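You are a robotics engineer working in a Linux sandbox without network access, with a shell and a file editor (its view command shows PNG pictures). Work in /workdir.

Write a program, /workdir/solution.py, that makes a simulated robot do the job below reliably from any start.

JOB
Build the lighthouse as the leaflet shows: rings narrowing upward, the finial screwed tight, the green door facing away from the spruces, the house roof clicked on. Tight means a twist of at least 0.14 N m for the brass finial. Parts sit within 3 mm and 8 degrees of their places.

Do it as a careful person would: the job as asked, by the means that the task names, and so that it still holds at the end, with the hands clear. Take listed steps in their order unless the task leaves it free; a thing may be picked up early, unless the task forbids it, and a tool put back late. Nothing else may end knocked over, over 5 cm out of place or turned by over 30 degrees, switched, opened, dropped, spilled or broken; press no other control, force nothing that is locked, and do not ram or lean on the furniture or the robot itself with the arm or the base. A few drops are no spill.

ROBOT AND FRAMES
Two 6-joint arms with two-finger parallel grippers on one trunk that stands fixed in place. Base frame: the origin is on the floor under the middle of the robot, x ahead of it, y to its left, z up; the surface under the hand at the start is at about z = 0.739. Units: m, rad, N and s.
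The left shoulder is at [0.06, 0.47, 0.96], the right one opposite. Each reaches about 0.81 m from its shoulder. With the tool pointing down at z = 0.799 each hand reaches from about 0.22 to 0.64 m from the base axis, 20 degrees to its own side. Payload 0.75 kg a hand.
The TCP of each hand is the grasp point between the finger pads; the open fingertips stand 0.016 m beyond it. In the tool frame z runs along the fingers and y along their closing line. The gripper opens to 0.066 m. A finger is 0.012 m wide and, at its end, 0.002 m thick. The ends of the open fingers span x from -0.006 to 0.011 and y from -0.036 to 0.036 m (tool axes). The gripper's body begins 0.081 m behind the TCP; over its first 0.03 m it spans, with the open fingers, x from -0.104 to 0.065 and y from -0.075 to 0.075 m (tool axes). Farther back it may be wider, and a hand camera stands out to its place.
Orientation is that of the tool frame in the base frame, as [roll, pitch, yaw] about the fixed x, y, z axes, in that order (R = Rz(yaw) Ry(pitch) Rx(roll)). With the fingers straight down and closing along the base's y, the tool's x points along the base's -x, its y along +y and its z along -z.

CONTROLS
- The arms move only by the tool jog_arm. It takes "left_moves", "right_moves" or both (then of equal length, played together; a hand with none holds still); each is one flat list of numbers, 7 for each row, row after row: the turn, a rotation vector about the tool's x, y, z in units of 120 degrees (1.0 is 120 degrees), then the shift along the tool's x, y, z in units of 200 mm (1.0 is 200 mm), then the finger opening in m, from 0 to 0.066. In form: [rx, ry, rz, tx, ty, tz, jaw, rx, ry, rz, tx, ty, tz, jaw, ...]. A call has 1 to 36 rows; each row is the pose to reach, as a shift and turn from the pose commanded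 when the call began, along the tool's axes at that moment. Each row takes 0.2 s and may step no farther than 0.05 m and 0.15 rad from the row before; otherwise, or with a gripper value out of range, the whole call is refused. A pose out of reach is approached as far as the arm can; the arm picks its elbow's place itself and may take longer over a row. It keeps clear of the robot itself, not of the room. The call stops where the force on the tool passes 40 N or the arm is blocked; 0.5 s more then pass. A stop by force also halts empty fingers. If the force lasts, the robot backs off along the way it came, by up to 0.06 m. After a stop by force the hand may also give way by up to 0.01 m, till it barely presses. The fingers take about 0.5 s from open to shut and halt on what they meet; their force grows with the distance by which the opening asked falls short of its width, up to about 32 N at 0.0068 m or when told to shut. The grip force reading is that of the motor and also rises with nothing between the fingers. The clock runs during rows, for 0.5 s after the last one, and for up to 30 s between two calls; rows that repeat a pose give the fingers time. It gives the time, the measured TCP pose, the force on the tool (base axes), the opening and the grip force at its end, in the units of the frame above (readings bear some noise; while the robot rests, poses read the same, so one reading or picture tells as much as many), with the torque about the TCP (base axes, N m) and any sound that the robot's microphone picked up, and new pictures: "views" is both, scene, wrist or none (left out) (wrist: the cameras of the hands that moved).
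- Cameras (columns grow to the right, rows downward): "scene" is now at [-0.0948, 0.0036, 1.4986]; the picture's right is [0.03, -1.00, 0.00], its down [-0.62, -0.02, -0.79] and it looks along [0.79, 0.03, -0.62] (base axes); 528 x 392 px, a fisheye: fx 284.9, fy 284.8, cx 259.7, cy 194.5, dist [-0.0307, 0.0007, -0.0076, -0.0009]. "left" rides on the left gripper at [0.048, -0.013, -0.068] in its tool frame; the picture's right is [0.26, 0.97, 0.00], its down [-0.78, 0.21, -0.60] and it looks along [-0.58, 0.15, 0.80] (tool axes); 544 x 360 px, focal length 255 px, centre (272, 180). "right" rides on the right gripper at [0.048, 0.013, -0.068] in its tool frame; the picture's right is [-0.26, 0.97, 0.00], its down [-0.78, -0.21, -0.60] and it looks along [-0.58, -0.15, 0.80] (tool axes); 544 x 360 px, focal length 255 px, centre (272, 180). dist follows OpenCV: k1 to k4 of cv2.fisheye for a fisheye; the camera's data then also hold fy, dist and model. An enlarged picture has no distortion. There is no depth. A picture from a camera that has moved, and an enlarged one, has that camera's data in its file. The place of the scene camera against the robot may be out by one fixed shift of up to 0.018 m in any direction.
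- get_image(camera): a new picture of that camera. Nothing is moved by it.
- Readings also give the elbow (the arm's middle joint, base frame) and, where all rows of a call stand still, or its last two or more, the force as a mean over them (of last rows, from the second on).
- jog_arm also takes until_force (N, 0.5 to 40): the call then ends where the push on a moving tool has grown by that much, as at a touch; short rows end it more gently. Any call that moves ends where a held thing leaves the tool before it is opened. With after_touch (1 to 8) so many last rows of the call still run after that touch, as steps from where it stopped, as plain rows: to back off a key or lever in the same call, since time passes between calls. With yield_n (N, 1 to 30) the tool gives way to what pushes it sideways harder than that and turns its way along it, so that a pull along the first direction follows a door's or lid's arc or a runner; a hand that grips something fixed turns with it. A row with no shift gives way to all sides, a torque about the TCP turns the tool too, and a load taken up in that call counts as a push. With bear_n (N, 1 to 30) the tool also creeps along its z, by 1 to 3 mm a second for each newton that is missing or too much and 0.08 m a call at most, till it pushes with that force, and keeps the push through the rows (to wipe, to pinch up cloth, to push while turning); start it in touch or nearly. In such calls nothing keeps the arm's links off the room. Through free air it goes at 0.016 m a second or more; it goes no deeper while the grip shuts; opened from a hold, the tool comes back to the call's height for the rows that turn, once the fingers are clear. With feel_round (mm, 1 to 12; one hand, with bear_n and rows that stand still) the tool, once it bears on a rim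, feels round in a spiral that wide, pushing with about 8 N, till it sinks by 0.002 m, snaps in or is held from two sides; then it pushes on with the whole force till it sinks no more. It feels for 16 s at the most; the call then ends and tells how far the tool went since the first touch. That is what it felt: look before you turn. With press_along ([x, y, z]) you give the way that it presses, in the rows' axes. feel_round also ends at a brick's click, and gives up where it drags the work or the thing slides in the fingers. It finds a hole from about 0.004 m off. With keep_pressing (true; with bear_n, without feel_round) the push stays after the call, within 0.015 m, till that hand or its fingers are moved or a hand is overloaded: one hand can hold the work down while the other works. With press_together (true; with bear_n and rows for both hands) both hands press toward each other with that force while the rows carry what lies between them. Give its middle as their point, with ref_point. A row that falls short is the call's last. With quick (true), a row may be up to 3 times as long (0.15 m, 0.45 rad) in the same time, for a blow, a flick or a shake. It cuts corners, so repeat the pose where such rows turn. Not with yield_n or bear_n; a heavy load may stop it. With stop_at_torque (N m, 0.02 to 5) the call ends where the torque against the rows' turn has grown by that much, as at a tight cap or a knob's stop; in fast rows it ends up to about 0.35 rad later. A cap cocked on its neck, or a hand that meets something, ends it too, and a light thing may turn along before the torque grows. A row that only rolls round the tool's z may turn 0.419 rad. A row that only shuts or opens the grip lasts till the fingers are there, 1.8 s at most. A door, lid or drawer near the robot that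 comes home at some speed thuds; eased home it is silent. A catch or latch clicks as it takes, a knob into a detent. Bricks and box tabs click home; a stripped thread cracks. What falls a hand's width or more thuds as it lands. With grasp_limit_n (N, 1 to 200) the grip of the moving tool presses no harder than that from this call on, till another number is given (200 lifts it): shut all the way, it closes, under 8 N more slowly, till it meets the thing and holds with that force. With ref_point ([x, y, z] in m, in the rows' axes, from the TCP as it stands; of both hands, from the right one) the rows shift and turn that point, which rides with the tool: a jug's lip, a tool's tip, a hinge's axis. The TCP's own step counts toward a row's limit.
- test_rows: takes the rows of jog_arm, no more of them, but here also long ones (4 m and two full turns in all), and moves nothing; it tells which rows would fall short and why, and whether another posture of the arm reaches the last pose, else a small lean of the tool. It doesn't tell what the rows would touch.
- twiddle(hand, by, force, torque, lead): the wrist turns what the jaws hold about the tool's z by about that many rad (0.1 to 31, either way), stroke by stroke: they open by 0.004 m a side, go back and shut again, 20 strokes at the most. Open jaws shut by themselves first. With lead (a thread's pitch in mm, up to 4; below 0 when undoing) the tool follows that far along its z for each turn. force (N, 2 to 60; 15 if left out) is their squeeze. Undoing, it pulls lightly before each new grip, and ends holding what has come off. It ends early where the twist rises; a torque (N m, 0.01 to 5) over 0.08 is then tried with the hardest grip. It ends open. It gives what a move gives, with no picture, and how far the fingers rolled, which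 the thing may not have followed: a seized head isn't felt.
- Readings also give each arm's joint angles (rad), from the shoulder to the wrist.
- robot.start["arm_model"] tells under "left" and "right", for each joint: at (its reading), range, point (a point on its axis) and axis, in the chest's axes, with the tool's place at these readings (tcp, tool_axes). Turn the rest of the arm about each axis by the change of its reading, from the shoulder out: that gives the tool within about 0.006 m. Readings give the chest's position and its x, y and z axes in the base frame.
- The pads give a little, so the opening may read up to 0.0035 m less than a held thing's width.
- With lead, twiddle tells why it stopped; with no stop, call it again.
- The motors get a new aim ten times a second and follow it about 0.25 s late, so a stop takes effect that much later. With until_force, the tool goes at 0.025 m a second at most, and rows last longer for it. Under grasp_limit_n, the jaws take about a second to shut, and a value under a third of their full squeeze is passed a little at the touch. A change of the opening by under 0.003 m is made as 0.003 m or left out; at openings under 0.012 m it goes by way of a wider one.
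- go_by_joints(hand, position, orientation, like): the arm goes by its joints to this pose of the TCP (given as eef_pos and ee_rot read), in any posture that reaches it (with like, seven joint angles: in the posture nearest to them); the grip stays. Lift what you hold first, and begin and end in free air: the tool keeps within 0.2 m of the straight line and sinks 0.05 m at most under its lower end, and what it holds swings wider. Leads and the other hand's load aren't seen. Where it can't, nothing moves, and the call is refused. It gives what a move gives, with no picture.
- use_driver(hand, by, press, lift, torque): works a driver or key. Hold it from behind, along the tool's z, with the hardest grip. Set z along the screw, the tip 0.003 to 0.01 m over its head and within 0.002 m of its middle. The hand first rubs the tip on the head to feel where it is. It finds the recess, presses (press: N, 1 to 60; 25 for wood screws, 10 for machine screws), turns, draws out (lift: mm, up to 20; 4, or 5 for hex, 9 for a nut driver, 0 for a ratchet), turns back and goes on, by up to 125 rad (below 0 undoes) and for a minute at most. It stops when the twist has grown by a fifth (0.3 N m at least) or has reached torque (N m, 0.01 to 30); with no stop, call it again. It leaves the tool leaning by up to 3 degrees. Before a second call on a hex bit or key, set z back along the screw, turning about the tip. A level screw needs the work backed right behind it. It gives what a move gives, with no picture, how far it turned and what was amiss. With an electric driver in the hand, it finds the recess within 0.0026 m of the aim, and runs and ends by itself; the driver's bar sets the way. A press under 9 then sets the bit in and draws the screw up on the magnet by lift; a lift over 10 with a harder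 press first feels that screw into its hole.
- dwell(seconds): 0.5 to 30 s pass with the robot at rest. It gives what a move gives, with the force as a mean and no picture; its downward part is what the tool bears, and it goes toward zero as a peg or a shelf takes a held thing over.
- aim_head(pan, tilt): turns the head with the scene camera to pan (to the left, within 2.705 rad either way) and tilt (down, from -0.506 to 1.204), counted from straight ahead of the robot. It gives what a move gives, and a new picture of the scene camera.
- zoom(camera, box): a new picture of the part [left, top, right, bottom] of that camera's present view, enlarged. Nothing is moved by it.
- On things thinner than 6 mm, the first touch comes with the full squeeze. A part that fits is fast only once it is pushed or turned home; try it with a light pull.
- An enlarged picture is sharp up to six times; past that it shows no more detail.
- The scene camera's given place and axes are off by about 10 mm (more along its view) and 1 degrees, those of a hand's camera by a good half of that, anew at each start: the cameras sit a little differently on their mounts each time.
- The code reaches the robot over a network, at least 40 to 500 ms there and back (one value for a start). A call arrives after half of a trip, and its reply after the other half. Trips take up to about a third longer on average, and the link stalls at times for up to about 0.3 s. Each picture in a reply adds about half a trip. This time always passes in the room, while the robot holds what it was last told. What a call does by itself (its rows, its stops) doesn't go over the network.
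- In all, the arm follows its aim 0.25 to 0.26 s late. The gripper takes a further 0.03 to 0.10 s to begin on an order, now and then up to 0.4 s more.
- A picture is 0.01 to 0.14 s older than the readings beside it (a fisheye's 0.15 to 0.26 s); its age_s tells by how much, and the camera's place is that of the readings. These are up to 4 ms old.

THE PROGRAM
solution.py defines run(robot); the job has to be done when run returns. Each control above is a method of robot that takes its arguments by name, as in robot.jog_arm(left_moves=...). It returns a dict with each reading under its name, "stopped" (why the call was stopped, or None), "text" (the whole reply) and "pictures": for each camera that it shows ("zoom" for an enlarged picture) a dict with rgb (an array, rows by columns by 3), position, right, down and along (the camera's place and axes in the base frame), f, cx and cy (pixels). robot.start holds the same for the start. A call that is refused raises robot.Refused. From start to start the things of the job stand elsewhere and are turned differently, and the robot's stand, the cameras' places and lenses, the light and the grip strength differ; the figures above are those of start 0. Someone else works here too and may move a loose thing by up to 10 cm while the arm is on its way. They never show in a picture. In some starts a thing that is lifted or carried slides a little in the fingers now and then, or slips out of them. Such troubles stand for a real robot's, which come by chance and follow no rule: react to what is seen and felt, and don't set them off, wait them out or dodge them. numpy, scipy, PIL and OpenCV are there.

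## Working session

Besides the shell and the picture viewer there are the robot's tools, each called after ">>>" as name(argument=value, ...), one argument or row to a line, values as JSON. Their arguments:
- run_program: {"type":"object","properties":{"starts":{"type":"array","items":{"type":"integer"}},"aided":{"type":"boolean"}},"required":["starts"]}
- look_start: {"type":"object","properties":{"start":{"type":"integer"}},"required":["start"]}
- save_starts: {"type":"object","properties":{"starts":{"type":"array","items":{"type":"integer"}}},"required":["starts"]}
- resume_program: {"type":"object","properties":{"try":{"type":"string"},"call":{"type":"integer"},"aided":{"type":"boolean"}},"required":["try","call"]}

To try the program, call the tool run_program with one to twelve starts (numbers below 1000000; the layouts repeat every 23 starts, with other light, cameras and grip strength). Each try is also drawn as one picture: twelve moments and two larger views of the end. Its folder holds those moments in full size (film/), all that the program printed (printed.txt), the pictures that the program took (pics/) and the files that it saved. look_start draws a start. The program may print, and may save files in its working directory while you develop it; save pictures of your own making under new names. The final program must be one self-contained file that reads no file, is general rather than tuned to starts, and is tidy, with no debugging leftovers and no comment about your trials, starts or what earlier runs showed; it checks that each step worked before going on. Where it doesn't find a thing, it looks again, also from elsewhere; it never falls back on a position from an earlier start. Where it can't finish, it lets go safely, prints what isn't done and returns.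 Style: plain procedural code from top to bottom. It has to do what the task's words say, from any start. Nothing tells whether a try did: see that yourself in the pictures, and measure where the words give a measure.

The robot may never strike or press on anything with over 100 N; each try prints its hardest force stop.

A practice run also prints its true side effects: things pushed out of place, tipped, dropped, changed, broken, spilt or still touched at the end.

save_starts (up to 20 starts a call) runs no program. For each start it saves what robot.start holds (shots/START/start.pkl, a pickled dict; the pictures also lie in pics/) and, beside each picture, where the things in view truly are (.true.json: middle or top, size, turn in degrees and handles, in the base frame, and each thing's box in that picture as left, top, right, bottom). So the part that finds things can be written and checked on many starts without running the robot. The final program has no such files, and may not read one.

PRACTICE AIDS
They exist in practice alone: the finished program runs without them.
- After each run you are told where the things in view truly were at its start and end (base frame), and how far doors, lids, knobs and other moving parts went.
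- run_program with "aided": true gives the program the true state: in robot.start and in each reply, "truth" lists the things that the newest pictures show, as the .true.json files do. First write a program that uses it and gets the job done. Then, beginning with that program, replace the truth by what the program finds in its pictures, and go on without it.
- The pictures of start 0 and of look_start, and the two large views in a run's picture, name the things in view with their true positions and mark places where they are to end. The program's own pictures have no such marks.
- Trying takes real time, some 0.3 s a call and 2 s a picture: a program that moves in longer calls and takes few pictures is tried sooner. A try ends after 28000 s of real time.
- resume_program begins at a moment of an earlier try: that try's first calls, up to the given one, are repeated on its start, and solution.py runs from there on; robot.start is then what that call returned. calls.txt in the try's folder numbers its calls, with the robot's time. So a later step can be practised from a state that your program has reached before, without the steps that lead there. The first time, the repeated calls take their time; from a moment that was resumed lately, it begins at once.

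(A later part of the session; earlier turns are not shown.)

```bash
cd /workdir && for s in 1 7 5 10; do echo "## $s"; grep -v -e " found " -e "   on " -e "grip 0.036" -e "swing -" -e "grip 0.0 (20" -e calibrated -e saved -e " seat " runs/018_start$s/trace.txt | sed -e 's/ rot \[[^]]*\]//' -e 's/ M \[[^]]*\]//' | cut -c1-135 | head -$([ $s = 10 ] && echo 75 || echo 62); done
```

```text
## 1
83 tow right [-105.  120.    0.] [ 0.   0.  40.6] over 2.19>0.46
91 grip 0.0 () gap 9.0 off [-0.4  0.   0.8] F [ 3.2  4.9 -0.9]
93 let go [ 10.3 -15.2 -12. ] F [ 3.1 -5.4  0.2] roll -0.019 gap 9.0 grip 32.2
95 grip 0.066 () gap 66.0 off [-0.1 -0.3 -0.1] F [ 2.1  3.1 -1.2]
99 PRINT ledge moved 19.6
110 towed off by [8.5 8.6 0. ] [-0.  -0.   0.4] [0.554, 0.688]
110 ===== finial 249s
110 sits False [ -38.3 -361.3 -189.9] [ -0.   -0.  127.2]
110 plan finial 2.1  g0.3r45>45G0
112 inspect [ 1.  -1.6  0.5] [-0.6 -3.1  4. ] 0.00 tilt 3
112 PRINT finial: it is not where it was
131 sits False [ -14.  -457.9 -189.9] [ -0.   -0.  142.4]
131 plan finial 2.1  g0.3r45>45G0
133 inspect [-1.1 -0.2  0.3] [0.  0.  2.5] 0.86 tilt 0
133 plan finial 2.0  g0.3r45>45G0
139 grip 0.0 () gap 19.8 off [0.3 0.4 0.7] F [ 1.3 -0.3  1.4]
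144 inhand [ 1.  -0.1 -0.2] [0.3 1.2 0.3] 0.88
146 inhand [-0.  -0.   0.1] [ 0.1 -0.1  0.1] 0.88
146 enter q [1.03, 0.74, 0.86, -0.37, 0.84, -2.6] give 1.82
149   appr [ 0.2 -1.   3.5] aim [0. 0.] F [1.7 3.4 1.1]
158 caught True []
158 let go [0.6 0.6 1.4] F [ 0.3 -0.3  0.2] roll -0.045 gap 19.5 grip 31.7
160 grip 0.049061373493184554 () gap 49.5 off [-0.7 -0.1  0.1] F [-1.5 -3.  -1.1]
161 sits True [0. 0. 0.] [  0.  -0. -15.]
161 stroke left lean 8 angle 150 [-0.8, 0.75, 0.75, 0.13, 1.61, -1.32]
170 straddle [1.  1.5 3.5] in tool [ 5.6 -0.2 20.3]
172   swing 150 [-1.2 -1.6 -0.4] F [-4.6  3.  -2.9] roll 0.061 gap 19.2 grip 17.9
175 tight False [] [([0.386, 0.041, 0.844], -128.0, 0)] [ 2.9 16.4  5.6  2.4  4.6  4. ]
177 straddle [1.1 1.6 3.6] in tool [ 4.7 -0.1 21.8]
179   swing 150 [-0.8 -1.2  0.4] F [-5.5  3.6 -2. ] roll -0.011 gap 19.5 grip 19.0
182 tight False [] [([0.386, 0.041, 0.844], -128.0, 0)] [ 2.7 17.4  6.3  3.   5.   4. ]
185 straddle [1.3 1.8 3.1] in tool [ 4.7  0.6 19.3]
187   swing 150 [-1.6 -1.5  0.4] F [-3.   1.3 -0.5] roll 0.041 gap 20.0 grip 17.8
190 tight False [] [([0.386, 0.041, 0.844], -128.0, 0)] [ 2.7 19.7  9.9  3.5  6.   4.4]
191 straddle [1.2 2.1 2.8] in tool [ 5.1 -0.8 18.8]
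193   swing 150 [-0.4 -1.6  0.5] F [-5.   2.8 -3.8] roll -0.015 gap 19.0 grip 16.7
196 tight False [] [([0.386, 0.041, 0.844], -128.0, 0)] [ 2.7 19.7  9.9  3.5  6.   4.4]
201 straddle [1.1 2.2 2.2] in tool [ 5.2 -0.2 23.3]
203   swing 150 [-0.5 -1.4  0.5] F [-4.5  3.3 -1.3] roll 0.018 gap 19.8 grip 17.1
206 tight False [] [([0.386, 0.041, 0.844], -128.0, 0)] [ 2.6 19.5  8.9  1.2  4.9  2.4]
209 straddle [1.2 1.9 2. ] in tool [ 3.7 -0.5 19.7]
211   swing 150 [-0.9 -1.9  0.4] F [-6.5  2.5  1. ] roll 0.043 gap 20.0 grip 16.9
214 tight False [] [([0.386, 0.041, 0.844], -128.0, 0)] [ 2.1 18.5  9.5  0.6  4.9  2.4]
215 straddle [1.3 2.1 1.5] in tool [ 5.5  0.3 19.6]
217   swing 150 [-1.1 -1.9  0.6] F [-3.7  2.  -2.2] roll 0.052 gap 19.8 grip 17.9
220 tight False [] [([0.386, 0.041, 0.844], -128.0, 0)] [ 2.1 18.5  9.5  0.6  4.9  2.4]
223 straddle [1.  2.  1.2] in tool [ 3.8  0.2 18.4]
225   swing 150 [-1.2 -1.8  0.4] F [-6.3  3.5 -0.9] roll 0.029 gap 18.7 grip 18.5
228 tight False [] [([0.386, 0.041, 0.844], -128.0, 0)] [ 2.5 19.8  9.2  0.6  4.   2. ]
233 straddle [1.2 2.2 0.8] in tool [ 4.7 -0.1 18.7]
235   swing 150 [-0.9 -1.2  0.8] F [-5.1  4.7 -3.2] roll 0.038 gap 18.7 grip 18.1
238 tight False [] [([0.386, 0.041, 0.844], -128.0, 0)] [ 2.  18.7  7.8  0.6  4.3  2. ]
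241 straddle [0.9 2.1 0.5] in tool [ 4.3 -1.1 19.6]
243   swing 150 [-1.3 -0.2  1.1] F [-6.6  4.1  0.3] roll 0.058 gap 20.0 grip 16.7
246 tight False [] [([0.386, 0.041, 0.844], -128.0, 0)] [ 2.5 18.5  7.6  0.6  4.   3.1]
249 straddle [ 1.   3.2 -0.1] in tool [ 5.1 -1.  20.3]
251   swing 150 [-1.5 -1.5  0.4] F [-8.   6.2 -0.4] roll 0.059 gap 20.0 grip 17.2
254 tight False [] [([0.386, 0.042, 0.844], -128.0, 0)] [ 2.5 17.3  5.8  0.6  3.1  2.9]
257 straddle [ 0.8  3.3 -0.2] in tool [ 3.6 -0.  20.1]
259   swing 150 [-0.8 -1.5  0.5] F [-3.9  2.1 -1.3] roll 0.038 gap 19.5 grip 18.4
262 tight False [] [([0.386, 0.042, 0.844], -128.0, 0)] [ 2.5 19.   7.3  2.   3.9  2.7]
264 straddle [ 0.8  3.5 -0.5] in tool [ 4.7  0.7 19.3]
## 7
84 tow left [-135.   -0.   -0.] [-0.   0.  41.7] over 1.13>0.00
91 grip 0.0 () gap 8.9 off [ 0.2 -0.4 -0.1] F [-5.3  4.3  2.3]
93 let go [ 8.5 10.1 -3. ] F [ 1.9 10.4  0.1] roll 0.069 gap 9.2 grip 29.6
95 grip 0.066 () gap 65.9 off [0.2 0.3 0.1] F [ 0.3 -1.7 -0.2]
99 PRINT ledge moved 12.4
110 towed off by [12.2 11.   0. ] [ 0.  -0.  -0.7] [0.52, 0.635]
110 ===== finial 243s
110 sits False [   7.5 -448.  -202.1] [100.1 -40.3 -98.2]
110 plan finial 2.1  g0.1r1>90G0
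112 inspect [ 0.1  0.3 -1.4] [-3.6 -0.2 -0.1] 0.89 tilt 90
112 plan finial 2.3  g0.5r-9>83G0
118 grip 0.0 () gap 19.2 off [0.3 0.6 0.6] F [-3.7 -1.2  1.6]
122 inhand [-0.1 -0.3 -1.5] [0.1 6.  0.7] 0.91
124 inhand [-0.3  0.   0.5] [-0.1 -0.2 -0.4] 0.93
124 enter q [0.73, 0.72, 1.27, 1.54, 1.05, 1.19] give 1.52
127   appr [0.7 0.3 3.3] aim [0. 0.] F [ 1.8 -0.2  0.3]
134 caught False []
137   appr [0.4 1.1 3.4] aim [0.6 0.5] F [1.1 1.4 0.5]
144 caught False []
147   appr [-1.1 -1.6  4.9] aim [-0.6 -0.5] F [-3.2 -4.4  0.5]
154 caught False []
157 inhand [ 0.3 -0.  -0.3] [0.1 1.8 0.3] 0.91
159 inhand [-0.   0.1  0.1] [-0.1  0.2 -0.4] 0.93
159 enter q [0.72, 0.71, 1.28, 1.5, 1.04, 1.23] give 1.50
162   appr [0.1 0.1 4.3] aim [0. 0.] F [-0.9  0.6  0.7]
168 caught False []
171   appr [2.8 0.6 3.2] aim [1.1 1. ] F [1.7 1.3 1.3]
178 caught False []
181   appr [-1.6 -1.3  2.2] aim [-1.1 -1. ] F [-4.6 -5.3  0.5]
188 caught False []
191   appr [0.5 0.  0. ] aim [0.4 0.3] F [ 0.5 -0.2  1.7]
198 caught False []
201 inhand [ 0.1 -0.1 -0.3] [0.1 0.2 0.3] 0.92
203 inhand [ 0.  0. -0.] [0. 0. 0.] 0.91
203 enter q [0.73, 0.7, 1.28, 1.49, 1.03, 1.23] give 1.50
206   appr [-0.8 -1.1  2. ] aim [-0.4 -0.3] F [0.9 1.  0.2]
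212 caught False []
215   appr [2.4 1.4 0.6] aim [1.7 1.5] F [-2.1 -2.8  0.3]
224 caught False []
227   appr [-1.4 -1.5  3.4] aim [-1.7 -1.5] F [1.1 1.2 0.7]
234 caught False []
237   appr [0.5 1.2 1.2] aim [0.7 0.7] F [-0.6 -0.7  0.9]
246 caught True []
246 let go [-1.3 -0.4  0.3] F [ 1.6 -1.   2.4] roll -0.129 gap 19.2 grip 30.0
248 grip 0.048760326901556336 () gap 49.1 off [ 0.3  0.  -0.1] F [-0.1  0.2  0.1]
249 sits True [0. 0. 0.] [ -0.   0. -30.]
249 stroke left lean 0 angle 300 [-0.87, 0.6, 1.02, 0.0, 1.53, -2.44]
254 straddle [-1.1  0.7  2.7] in tool [ 3.1  0.5 21.6]
257   swing 300 [-0.5 -0.4  0.3] F [-0.8 -0.8 -0.1] roll 0.010 gap 19.7 grip 17.5
261 tight False [] [([0.425, -0.001, 0.846], -45.0, 0)] [ 3.  17.2  5.8  2.2  2.4  2.6]
262 straddle [-1.4  0.8  2. ] in tool [ 3.7 -0.  21.8]
265   swing 300 [-0.5 -0.3  0.4] F [ 4.3 -4.7 -0.6] roll 0.010 gap 20.0 grip 17.6
269 tight False [] [([0.425, 0.0, 0.846], -45.0, 0)] [ 3.  17.2  5.8  2.2  2.4  2.6]
273 straddle [-1.4  0.9  1.5] in tool [ 3.2  0.9 19.9]
276   swing 300 [-0.1 -0.9  0. ] F [ 3.6 -6.3  0.3] roll 0.050 gap 18.9 grip 17.1
280 tight False [] [([0.425, 0.0, 0.846], -45.0, 0)] [ 2.9 18.6  5.2  1.8  3.6  3.6]
284 straddle [-1.5  1.1  0.5] in tool [ 3.3 -0.4 19.9]
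287   swing 300 [-0.4 -0.7  0.1] F [-1.1  0.7  0. ] roll 0.030 gap 19.7 grip 17.2
291 tight False [] [([0.425, 0.0, 0.846], -45.0, 0)] [ 2.9 20.6  5.5  1.4  4.9  4.9]
293 straddle [-1.5  1.2 -0.4] in tool [ 2.8 -0.1 20.5]
296   swing 300 [-0.2 -0.9  0. ] F [ 1.6 -3.  -0.7] roll 0.040 gap 19.7 grip 17.2
300 tight False [] [([0.425, 0.0, 0.846], -45.0, 0)] [ 2.9 20.9  5.8  1.4  5.6  4.9]
## 5
85 tow left [-90. -75.  -0.] [ 0.  -0.  27.4] over 0.58>0.02
92 grip 0.0 () gap 9.3 off [-0.2  0.1  0.3] F [-0.8  1.8  2.6]
94 let go [10.1  5.5 -6.4] F [ 7.5  0.9 -1.8] roll -0.091 gap 2.4 grip 33.2
96 grip 0.066 () gap 65.8 off [-0.3  0.8 -0.5] F [-1.   5.  -1.4]
111 PRINT ledge moved 26.2
122 towed off by [ 0.3 26.5  0. ] [-0.   0.  -0.4] [0.547, 0.515]
122 ===== finial 257s
122 sits False [  61.4 -340.  -214.9] [  0.   -0.  -28.9]
122 plan finial 1.4  g0.3r8>8G0
124 inspect [-0.2  0.3  1.5] [-1.4 -2.4 -0.2] 0.90 tilt 3
124 plan finial 1.2  g0.5r5>8G0
126 inspect [ 0.2 -0.5 -1.2] [-1.   0.1  0.5] 0.90 tilt 3
126 plan finial 1.4  g0.3r4>8G0
132 grip 0.0 () gap 20.7 off [ 0.2 -0.4  0.3] F [ 1.4 -0.1  3.2]
136 inhand [-0.1 -0.2  0.2] [0.1 2.6 0. ] 0.81
138 inhand [-0.1 -0.   0.3] [-0.4  0.6 -0. ] 0.79
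138 enter q [1.03, 0.56, 0.96, 0.08, 1.6, 1.82] give 0.96
141   appr [ 0.3  0.3 -1.9] aim [0. 0.] F [3.9 7.1 0.7]
152 caught True []
152 let go [0.1 0.4 3.3] F [1.7 2.5 2.2] roll 0.050 gap 20.7 grip 33.6
154 grip 0.04984975539610466 () gap 49.7 off [-0.1 -0.9 -1.2] F [-2.3 -4.  -2.4]
155 sits True [0. 0. 0.] [ -0.  -0. -75.]
155 stroke right lean 0 angle 300 [1.07, 0.57, 1.04, 0.0, 1.53, -2.59]
159 straddle [-0.6 -0.4  3.9] in tool [ 4.1  0.  19.1]
162   swing 300 [-0.1  0.   0.4] F [ 1.2  0.6 -3.2] roll 0.010 gap 19.7 grip 19.2
166 tight False [] [([0.39, -0.01, 0.848], 30.0, 0)] [ 2.3 18.4 10.4  1.2  6.   2.5]
168 straddle [-0.9 -0.3  4.5] in tool [ 3.9  0.4 20.2]
171   swing 300 [0.  0.3 0.1] F [2.5 2.9 2. ] roll 0.030 gap 20.8 grip 18.3
175 tight False [] [([0.39, -0.01, 0.848], 30.0, 0)] [ 2.5 18.4 10.7  1.2  6.   1.9]
179 straddle [-0.9 -0.2  3.5] in tool [ 3.3  0.3 20.3]
182   swing 300 [-0.1 -0.4  0.1] F [ 1.8  3.  -0.5] roll 0.010 gap 20.8 grip 17.7
186 tight False [] [([0.39, -0.01, 0.848], 30.0, 0)] [ 2.6 19.7 10.2  1.3  4.3  1.5]
187 straddle [-1.  -0.3  2.7] in tool [ 3.6  0.3 18.9]
190   swing 300 [-0.1 -0.5  0.4] F [0.8 0.7 0.2] roll 0.017 gap 20.2 grip 18.0
194 tight False [] [([0.39, -0.01, 0.848], 30.0, 0)] [ 2.6 19.7 10.2  1.3  4.3  1.5]
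196 straddle [-1.  -0.1  1.8] in tool [ 2.9 -0.5 18.4]
199   swing 300 [-0.2 -0.5  0.3] F [4.4 6.3 2.4] roll 0.010 gap 20.9 grip 19.5
203 tight False [] [([0.39, -0.01, 0.848], 30.0, 0)] [ 2.9 20.4 10.4  2.7  4.2  2.7]
204 straddle [-0.9 -0.2  1.3] in tool [ 4.  -0.7 19.5]
207   swing 300 [-0.2 -0.6  0.2] F [1.2 2.7 1.2] roll 0.080 gap 20.4 grip 17.6
211 tight False [] [([0.39, -0.01, 0.848], 30.0, 0)] [ 2.9 20.4 10.4  2.7  4.2  2.7]
214 straddle [-1.  -0.3  0.2] in tool [ 2.9  0.5 20.1]
216    ~ jog_arm stopped in row 29 (right hand): the torque grew by the amount asked; the commanded pose is now the measured one
217   swing 7 [-0.1  0.1  0.2] F [ 2.3  3.4 -4.5] roll 0.150 gap 20.7 grip 18.0
218   swing 7 [0.3 0.3 0.5] F [ 1.8  2.2 -4.6] roll 0.130 gap 20.9 grip 18.9
219   swing 7 [1.  0.3 1.3] F [ 2.8  3.9 -3.8] roll 0.100 gap 20.9 grip 19.7
220   swing 7 [0.4 0.  2. ] F [ 2.   4.2 -4.8] roll 0.040 gap 20.8 grip 18.0
221   swing 7 [ 0.1 -0.1  2.3] F [-0.3  1.9 -5.5] roll 0.060 gap 20.4 grip 17.4
222   swing 7 [ 0.8 -0.2  2. ] F [ 1.1  2.3 -3.6] roll 0.149 gap 20.0 grip 19.1
223   swing 7 [ 0.9 -0.3  2.2] F [ 1.9  2.  -3. ] roll 0.211 gap 20.1 grip 18.7
224   swing 7 [ 0.9 -0.4  2.6] F [ 0.8  2.  -3.8] roll 0.219 gap 20.6 grip 20.2
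225   swing 7 [ 0.7 -0.4  2.9] F [ 4.3  6.2 -2. ] roll 0.121 gap 20.8 grip 20.6
226   swing 7 [ 0.5 -0.7  3.3] F [ 0.4  1.7 -3.2] roll 0.130 gap 20.9 grip 21.5
229 tight False [] [([0.388, -0.009, 0.848], 30.0, 0)] [ 2.7 20.2  9.8  2.6  6.   2.3]
234 straddle [-2.6  0.2 -0.5] in tool [ 3.1  0.4 19.7]
236    ~ jog_arm stopped in row 3 (right hand): the torque grew by the amount asked; the commanded pose is now the measured one
237   swing 7 [-0.2  0.   0.1] F [-0.3 -1.1 -4. ] roll 0.120 gap 20.4 grip 18.9
238   swing 7 [-0.6  0.2  1.2] F [-3.  -5.6 -9.3] roll 0.140 gap 20.7 grip 19.1
239   swing 7 [-0.5 -0.   2.2] F [-2.9 -4.2 -6. ] roll 0.180 gap 20.9 grip 20.3
240   swing 7 [-0.9  0.3  2.4] F [-0.5 -2.8 -5.2] roll 0.101 gap 20.9 grip 20.2
241   swing 7 [-1.1  0.5  2.4] F [-1.5 -2.4 -1.1] roll 0.081 gap 20.7 grip 19.9
242   swing 7 [-0.9  0.4  2.3] F [-2.7 -5.4 -5.4] roll 0.050 gap 20.4 grip 19.1
## 10
86 tow left [-240.   45.    0.] [ -0.    0.  -56.6] over 3.51>0.14
88 ledge moved 0.8
93 grip 0.0 () gap 8.8 off [-1.4  0.3  1. ] F [-4.5  4.4  1.8]
96 let go [  5.7   6.3 -10.4] F [ 6.2  0.2 -1.9] roll -0.088 gap 5.7 grip 32.7
98 grip 0.066 () gap 66.0 off [ 1.6 -0.6 -0.6] F [ 1.1 -1.1 -1.3]
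113 PRINT ledge moved 103.1
124 towed off by [ 3.7  9.6 -0. ] [ 0.   0.  28.7] [0.508, 0.556]
124 ===== finial 277s
124 sits False [  67.7 -307.  -205.1] [  0.   -0.  -61.7]
124 plan finial 1.5  g0.3r-15>-15G0
126 inspect [-0.   2.5 -0.6] [ 0.   0.  -4.1] 0.88 tilt 0
126 plan finial 1.6  g0.3r15>15G0
128 inspect [-0.2 -1.1  2.3] [-0.  -0.  -0.1] 0.89 tilt 0
128 plan finial 1.3  g0.5r-8>-8G0
135 grip 0.0 () gap 19.8 off [-0.5  0.1 -0.1] F [ 2.2  0.7 -0.5]
139 inhand [-0.4 -0.4  2.1] [ 0.5 -1.3 -0.1] 0.87
141 inhand [-0.  0.  0.] [-0.5  0.1  0.1] 0.84
141 enter q [1.11, 0.69, 0.77, 0.01, 1.57, 0.02] give 1.12
144   appr [-1.   0.7  1.6] aim [0. 0.] F [3.4 7.2 1. ]
153 caught False []
156   appr [1.  1.2 5.6] aim [0.4 0.7] F [1.2 2.1 0. ]
166 caught False []
169   appr [-1.2 -1.3  1.7] aim [-0.4 -0.7] F [2.9 6.3 1.1]
180 caught True []
180 let go [0.1 0.4 0.5] F [1.3 3.4 3.8] roll 0.000 gap 19.6 grip 32.5
182 grip 0.048882753112528404 () gap 48.6 off [0. 0. 0.] F [0.8 0.8 0.1]
183 sits True [0. 0. 0.] [   0.   -0. -180.]
183 stroke left lean 0 angle 300 [-1.05, 0.55, 1.11, 0.0, 1.48, -2.63]
191 straddle [1.6 0.  5.8] in tool [ 4.3 -0.6 17.3]
194   swing 300 [-2.  -0.6  0.4] F [ 0.7 -2.1  1.1] roll 0.019 gap 18.7 grip 18.8
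198 tight False [] [([0.366, 0.081, 0.842], 62.0, 0)] [ 2.5 14.8  3.6  1.   2.2  1.3]
202 straddle [-0.2 -0.8  5.2] in tool [ 2.9 -0.3 20.1]
205   swing 300 [-2.6  0.1  0.5] F [ 1.8 -2.6  0.8] roll 0.070 gap 19.8 grip 17.8
209 tight False [] [([0.364, 0.081, 0.842], 62.0, 0)] [ 2.4 14.2  6.4  1.3  3.7  1.1]
210 straddle [-2.9  0.2  4.1] in tool [ 4.3  0.8 20.5]
213   swing 300 [-1.2 -0.5  0.3] F [-1.2  0.3  1.6] roll -0.010 gap 19.8 grip 19.1
217 tight False [] [([0.363, 0.081, 0.842], 61.0, 0)] [ 2.4 14.2  6.4  1.3  3.7  1.1]
219 straddle [-4.3  0.5  3.5] in tool [ 4.  -0.9 19.7]
222   swing 300 [-1.6  0.1  0.1] F [ 0.2 -1.7  0.1] roll 0.040 gap 19.4 grip 18.1
226 tight False [] [([0.362, 0.081, 0.842], 60.0, 0)] [ 2.7 14.7  7.   1.5  5.2  0.9]
228 straddle [-6.5  1.   2.8] in tool [ 4.   0.5 19.4]
231   swing 300 [-1.9 -0.1  0.4] F [-1.4  2.5  0.4] roll 0.030 gap 20.0 grip 17.7
235 tight False [] [([0.36, 0.081, 0.842], 60.0, 0)] [ 3.  14.7  7.9  1.5  6.   1.8]
236 straddle [-8.3  1.6  1.9] in tool [ 3.5  0.3 20.4]
239   swing 300 [-2.   0.3  0.3] F [-0.1 -3.5  2.4] roll 0.020 gap 19.4 grip 19.3
243 tight False [] [([0.359, 0.081, 0.842], 59.0, 0)] [ 3.  14.7  7.9  1.5  6.   1.8]
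245 straddle [-9.9  2.4  1. ] in tool [ 3.1 -0.1 20.8]
248   swing 300 [-2.5  0.3  0.5] F [-1.2 -2.2  0.7] roll 0.041 gap 19.8 grip 17.6
252 tight False [] [([0.358, 0.081, 0.842], 58.0, 0)] [ 2.9 15.2  9.2  1.5  6.   1.6]
253 straddle [-12.7   3.3   0.6] in tool [ 4.2  0.8 20.5]
256   swing 300 [-2.   0.1  0.1] F [-1.1 -1.5  0.4] roll -0.040 gap 20.0 grip 18.7
260 tight False [] [([0.356, 0.081, 0.842], 57.0, 0)] [ 2.9 15.2  9.2  1.5  6.   1.6]
263 straddle [-14.7   4.2  -0.5] in tool [ 4.  -0.5 20.7]
266   swing 300 [-0.9 -0.6 -0.1] F [-2.3 -1.  -0.1] roll 0.040 gap 19.1 grip 19.5
270 tight False [] [([0.356, 0.081, 0.842], 57.0, 0)] [ 2.9 15.1  8.9  1.6  5.8  1.2]
271 straddle [-15.4   4.5  -1.3] in tool [ 3.8  0.1 19.7]
273    ~ jog_arm stopped in row 5 (left hand): the torque grew by the amount asked; the commanded pose is now the measured one
274   swing 7 [-0.  -0.2 -0.1] F [-0.6  1.1 -3. ] roll 0.130 gap 20.0 grip 18.1
275   swing 7 [ 0.3 -1.2  2.1] F [-4.   5.8 -8.7] roll 0.109 gap 20.0 grip 17.9
276   swing 7 [ 0.3 -1.4  2.5] F [-3.2  4.9 -6.2] roll 0.050 gap 19.8 grip 18.2
277   swing 7 [ 0.4 -1.   3. ] F [-1.8  0.8 -2.4] roll 0.059 gap 19.6 grip 19.4
278   swing 7 [ 0.7 -0.5  3.5] F [-1.5  2.2 -7.4] roll 0.060 gap 19.1 grip 17.8
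279   swing 7 [0.1 0.7 3.8] F [-0.9  0.4 -5.4] roll 0.170 gap 19.1 grip 17.8
280   swing 7 [0.4 0.8 3.9] F [-1.4  2.6 -7.5] roll 0.169 gap 19.6 grip 19.1
281   swing 7 [0.9 0.7 4.7] F [-2.6  6.7 -7.7] roll 0.110 gap 19.8 grip 20.2
282   swing 7 [1.5 0.6 5.2] F [-1.3  0.6 -2.1] roll 0.140 gap 19.8 grip 20.5
283   swing 7 [1.  0.4 5.4] F [-0.6  1.4 -1.1] roll 0.152 gap 19.8 grip 20.5
286 tight False [] [([0.355, 0.08, 0.842], 57.0, 0)] [ 2.9 15.1  8.9  1.6  5.8  1.2]
290 straddle [-16.4   4.6  -1.2] in tool [ 3.6  0.  20.2]
292    ~ jog_arm stopped in row 4 (left hand): the torque grew by the amount asked; the commanded pose is now the measured one
293   swing 7 [-0.2 -0.4 -0.1] F [-0.2 -4.3 -1.9] roll 0.160 gap 19.6 grip 20.7
294   swing 7 [-0.1 -0.3  0.1] F [-1.2  2.1 -3.3] roll 0.200 gap 19.8 grip 21.2
295   swing 7 [1.4 0.1 2.7] F [-3.4  4.3 -9.4] roll 0.090 gap 19.8 grip 21.6
296   swing 7 [ 0.8 -0.8  3.2] F [-1.9  1.  -7.1] roll 0.100 gap 19.8 grip 21.7
297   swing 7 [ 1.3 -0.2  3. ] F [-2.4  1.7 -3.8] roll 0.069 gap 19.8 grip 21.1
```

```bash
cd /workdir && for s in 1 7 5 10; do echo "## $s"; grep -e "swing 7" -e tight -e confirm -e "sits" runs/018_start$s/trace.txt | sed -n '/swing 7/,$p' | awk '/swing 7/{for(i=1;i<=NF;i++) if($i=="roll") printf "%s ",$(i+1); next} {print substr($0,1,60)}'; done; echo; sed -n '/^124 enter/,/^154/p;/^237 /,/^246/p' runs/018_start7/trace.txt | cut -c1-100; grep " seat " runs/018_start7/trace.txt | head -3;  sed -n '/^146 enter/,/^158/p' runs/018_start1/trace.txt | cut -c1-100; sed -n '/^141 seat/,/^180/p' runs/018_start10/trace.txt | cut -c1-100
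```

```text
## 1
0.146 0.186 0.120 0.125 273 tight False [] [([0.386, 0.042, 0.844], -128.0, 0)] [ 2.
0.156 0.052 0.058 0.049 0.080 0.190 0.270 289 tight True [] [([0.386, 0.043, 0.844], -127.0, 0)] [ 2.7
297 sits True [ 2.5  0.4 -1.3] [ 0. -2. -9.]
297 confirm True [0.82, 0.84]
## 7
0.030 0.120 0.049 0.031 0.131 0.169 0.122 0.150 0.080 0.089 329 tight False [] [([0.425, 0.001, 0.846], -44.0, 0)] [ 2.7
0.210 0.229 0.240 341 tight True [] [([0.428, 0.003, 0.846], -47.0, 0)] [ 3.5 
349 sits True [ 0.  -0.1 -0.2] [  0.5  -1.1 -30.5]
349 confirm True [0.82, 0.75]
## 5
0.150 0.130 0.100 0.040 0.060 0.149 0.211 0.219 0.121 0.130 229 tight False [] [([0.388, -0.009, 0.848], 30.0, 0)] [ 2.7
0.120 0.140 0.180 0.101 0.081 0.050 0.120 0.171 0.179 0.130 249 tight False [] [([0.388, -0.009, 0.848], 30.0, 0)] [ 2.9
0.140 0.109 0.149 0.089 0.102 0.059 0.152 0.208 0.190 0.031 267 tight False [] [([0.387, -0.009, 0.848], 29.0, 0)] [ 3. 
0.070 0.111 0.061 0.081 0.102 0.058 0.047 0.052 0.067 0.088 287 tight False [] [([0.387, -0.009, 0.848], 29.0, 0)] [ 2.1
0.211 0.360 296 tight True [] [([0.387, -0.009, 0.848], 29.0, 0)] [ 2.1 
305 sits True [-1.2  0.   1.3] [  0.8  -1.3 -83.2]
305 confirm True [0.84, 0.88]
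## 10
0.130 0.109 0.050 0.059 0.060 0.170 0.169 0.110 0.140 0.152 286 tight False [] [([0.355, 0.08, 0.842], 57.0, 0)] [ 2.9 1
0.160 0.200 0.090 0.100 0.069 0.041 0.159 0.189 0.168 0.108 305 tight False [] [([0.354, 0.08, 0.842], 56.0, 0)] [ 2.5 1
0.190 0.351 315 tight True [] [([0.354, 0.08, 0.842], 56.0, 0)] [ 2.4 21
323 confirm False [0.09, 0.24]
323 PRINT unconfirmed finial
335 sits True [ 0.2 -0.1 -0.4] [  0.  -0. -61.]
335 sits True [ 0.2 -0.1 -0.4] [  0.  -0. -61.]
0.130 0.170 0.060 0.030 0.050 0.090 0.180 0.209 0.160 0.050 354 tight False [] [([0.352, 0.08, 0.842], 55.0, 0)] [ 0.6 1
0.170 0.140 0.140 0.050 0.120 0.070 0.220 0.180 0.150 0.070 373 tight False [] [([0.351, 0.08, 0.842], 55.0, 0)] [ 0.6 2
0.190 0.150 0.150 0.119 0.030 0.069 0.080 0.169 0.159 0.099 393 tight False [] [([0.351, 0.08, 0.842], 55.0, 0)] [ 0.6 2
0.060 0.100 0.150 0.120 0.110 0.111 0.071 0.050 0.061 0.190 411 tight False [] [([0.351, 0.08, 0.842], 55.0, 0)] [ 0.6 2
0.030 0.110 0.091 0.190     confirm(w, tighten(w, part), part)
  File "solution.py", line 1880, in tighten

124 enter q [0.73, 0.72, 1.27, 1.54, 1.05, 1.19] give 1.52
127   appr [0.7 0.3 3.3] aim [0. 0.] rot [ 0.   0.1 -0.1] F [ 1.8 -0.2  0.3]
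128   on -3.0 [ 0.6 -0.4  0.7] lag 1.3 F [2.  1.9 2.6]
129   on 0.0 [-1.3 -0.1  0.2] lag 0.7 F [1.7 3.7 2.1]
130   on -3.0 [-1.2 -0.1  0.1] lag 3.6 F [-2.2  0.3  4.6]
132   on 0.5 [-2.6  3.6  1.3] lag 0.7 F [ 3.   2.1 -1.6]
133   on 0.0 [ 2.8 -2.9  0.3] lag -0.3 F [ 1.5  3.4 -0.5]
134   on -1.0 [ 1.1 -1.7  0.3] lag 0.7 F [ 1.3 -0.3  1.6]
134 caught False []
137   appr [0.4 1.1 3.4] aim [0.6 0.5] rot [-0.   0.4 -0.1] F [1.1 1.4 0.5]
138   on -3.0 [-0.8  0.3  0.1] lag 0.7 F [0.5 1.  1.5]
139   on -3.0 [-0.7  0.4 -0.1] lag 3.5 F [0.  1.7 2.6]
140   on 0.0 [-0.9  0.6 -0.3] lag 3.2 F [-1.   2.4  4.3]
142   on 0.5 [-1.6  1.7 -0.1] lag -0.3 F [ 0.3 -1.9 -0.4]
143   on 0.0 [ 4.1 -4.4  0.5] lag 0.4 F [ 0.4  1.3 -1. ]
144   on -1.0 [-0.1 -0.   0.3] lag 1.1 F [-0.6 -2.4  2.1]
144 caught False []
147   appr [-1.1 -1.6  4.9] aim [-0.6 -0.5] rot [ 0.1 -0.2  0. ] F [-3.2 -4.4  0.5]
148   on -3.0 [-1.2 -1.   0.5] lag 1.0 F [-5.5 -4.2  2. ]
149   on -3.0 [-1.  -0.8  0.4] lag 4.0 F [-3.6 -2.5  4.6]
150   on 0.0 [-0.9 -0.7  0.5] lag 4.0 F [-3.1 -2.8  4.8]
152   on 0.5 [-3.3  3.   2.6] lag 1.7 F [-0.1 -0.1 -1.3]
153   on 0.0 [ 3.9 -3.6  3. ] lag 2.0 F [ 1.3  2.2 -1.8]
154   on -1.0 [-0.4  0.3  3.1] lag 3.2 F [1.5 1.3 0.4]
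237   appr [0.5 1.2 1.2] aim [0.7 0.7] rot [-0.1  0.2  0.1] F [-0.6 -0.7  0.9]
238   on -3.0 [0.1 1.1 1. ] lag 1.5 F [1.5 1.6 1.5]
239   on -3.0 [-0.1  1.1 -0.4] lag 3.2 F [0.8 0.6 1.2]
240   on -3.0 [-0.2  1.2 -4.8] lag 1.8 F [-2.2 -2.4  2.2]
241   on -3.0 [-0.1  1.3 -4.9] lag 4.7 F [-2.  -1.2  2.7]
242   on 0.0 [-0.1  1.3 -4.9] lag 4.7 F [-1.3 -1.4  5.1]
244   on 0.5 [-0.3  1.4 -4.9] lag -0.5 F [-1.2 -3.5 -1.6]
245   on 0.0 [-1.4  0.7 -4.8] lag -0.4 F [ 0.6  6.2 -1.5]
246   on -1.0 [-1.4  0.9 -5.1] lag 0.3 F [ 1.6 -1.   2.4]
122 seat [0.2 0.5 0.5] [-0.  -0.1 -0.3] [(11, 0.76), (125, 0.71)]
124 seat [-0.   2.3 -0.9] [-0.3 -0.1 -0.3] [(143, 0.97), (259, 0.85)]
157 seat [ 0.   2.3 -0.8] [-0.2 -0.1  0. ] [(145, 0.98), (260, 0.86)]
146 enter q [1.03, 0.74, 0.86, -0.37, 0.84, -2.6] give 1.82
149   appr [ 0.2 -1.   3.5] aim [0. 0.] rot [ 0.  -0.  -0.3] F [1.7 3.4 1.1]
150   on -3.6 [0.2 0.1 0.1] lag 1.2 F [-3.9 -5.6  1.8]
151   on -3.6 [ 0.1 -0.  -0. ] lag 4.7 F [-1.8 -1.7  3.2]
152   on 0.0 [-0.2 -0.2 -4.3] lag 0.5 F [0.6 1.1 2.2]
153   on -3.6 [ 0.1  0.3 -4.3] lag 4.1 F [-2.5 -3.6  2.8]
154   on -3.6 [ 1.1  1.1 -4.4] lag 7.6 F [-0.7 -1.8  8.1]
156   on 0.5 [-0.2  0.5 -3.7] lag 0.3 F [-2.1 -7.  -1.8]
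157   on 0.0 [ 1.5  2.  -1.5] lag 2.4 F [-3.8 -1.7 -1.8]
158   on -1.0 [ 1.8  1.6 -3.6] lag 1.4 F [ 0.3 -0.3  0.2]
141 seat [0.  0.7 0.6] [-0.  -0.2 -0. ] [(95, 0.8), (235, 0.71)]
141 enter q [1.11, 0.69, 0.77, 0.01, 1.57, 0.02] give 1.12
144   appr [-1.   0.7  1.6] aim [0. 0.] rot [ 0.1 -0.   0. ] F [3.4 7.2 1. ]
145   on -2.2 [0.2 0.3 1.8] lag 1.5 F [3.7 7.1 1.4]
146   on -2.3 [ 0.1  0.2 -0.7] lag 1.3 F [3.1 7.1 1.4]
147   on -2.3 [-0.  -0.7 -0.6] lag 3.6 F [2.5 7.4 2.3]
148   on -2.2 [-0.  -0.7 -0.7] lag 5.8 F [3.7 7.  3.4]
149   on 0.0 [-0.   0.7  4.5] lag 11.0 F [-0.2  0.8  0.2]
151   on 0.5 [-3.6  3.6 11.2] lag 6.2 F [-2.  -3.8 -1.2]
152   on 0.0 [ 4.8 -0.1 14. ] lag 9.0 F [0.7 1.6 0.3]
153   on -1.0 [0.7 0.4 6.5] lag 2.5 F [1.8 2.1 0.7]
153 caught False []
156   appr [1.  1.2 5.6] aim [0.4 0.7] rot [ 0.1 -0.1 -0.1] F [1.2 2.1 0. ]
157   on -2.3 [0.3 0.2 1.6] lag 1.4 F [3.2 5.8 0.7]
158   on -2.2 [ 0.2  0.2 -0.9] lag 1.1 F [2.6 5.7 0.2]
159   on -2.2 [ 0.8  0.9 -1.7] lag 2.6 F [4.  6.3 4.5]
160   on 0.0 [ 0.4  0.6 -2.4] lag 1.8 F [ 0.5  2.5 -0.9]
161   on -2.3 [ 0.7  0.4 -3.7] lag 2.8 F [3.  6.7 2.7]
162   on -2.3 [ 0.7  0.4 -3.7] lag 5.0 F [2.7 6.2 4.1]
164   on 0.5 [ 0.4  0.6 -1.8] lag 1.4 F [ 0.1 -5.  -2.2]
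165   on 0.0 [ 4.9 -1.4  0.2] lag 3.4 F [-2.2 -4.1 -2.4]
166   on -1.0 [ 4.5 -1.2 -0.8] lag 3.4 F [3.8 2.4 8.6]
166 caught False []
169   appr [-1.2 -1.3  1.7] aim [-0.4 -0.7] rot [-0.2  0.1  0.3] F [2.9 6.3 1.1]
170   on -2.2 [-0.5 -0.4  1.9] lag 1.7 F [2.8 6.  1.5]
171   on -2.2 [-0.6  0.1 -0.8] lag 1.2 F [3.8 6.4 0.8]
172   on -2.2 [-0.6  0.  -0.7] lag 3.5 F [2.2 6.5 2.9]
173   on 0.0 [-0.  -0.3 -1. ] lag 3.2 F [ 0.6  2.4 -0.5]
174   on -2.3 [ 0.2  0.1 -1.4] lag 5.1 F [2.8 5.7 1. ]
175   on -2.3 [ 0.4  0.1 -3.6] lag 5.1 F [ 2.3  5.7 -0.4]
176   on -2.3 [ 0.5  0.  -3.7] lag 7.3 F [3.9 5.5 4.2]
178   on 0.5 [ 0.2  0.3 -2.3] lag 0.9 F [-1.8 -6.2 -2.3]
179   on 0.0 [ 0.9  0.1 -2.2] lag 1.0 F [-2.3  0.4 -0.4]
180   on -1.0 [ 0.6  0.4 -3.7] lag 0.5 F [1.3 3.4 3.8]
```

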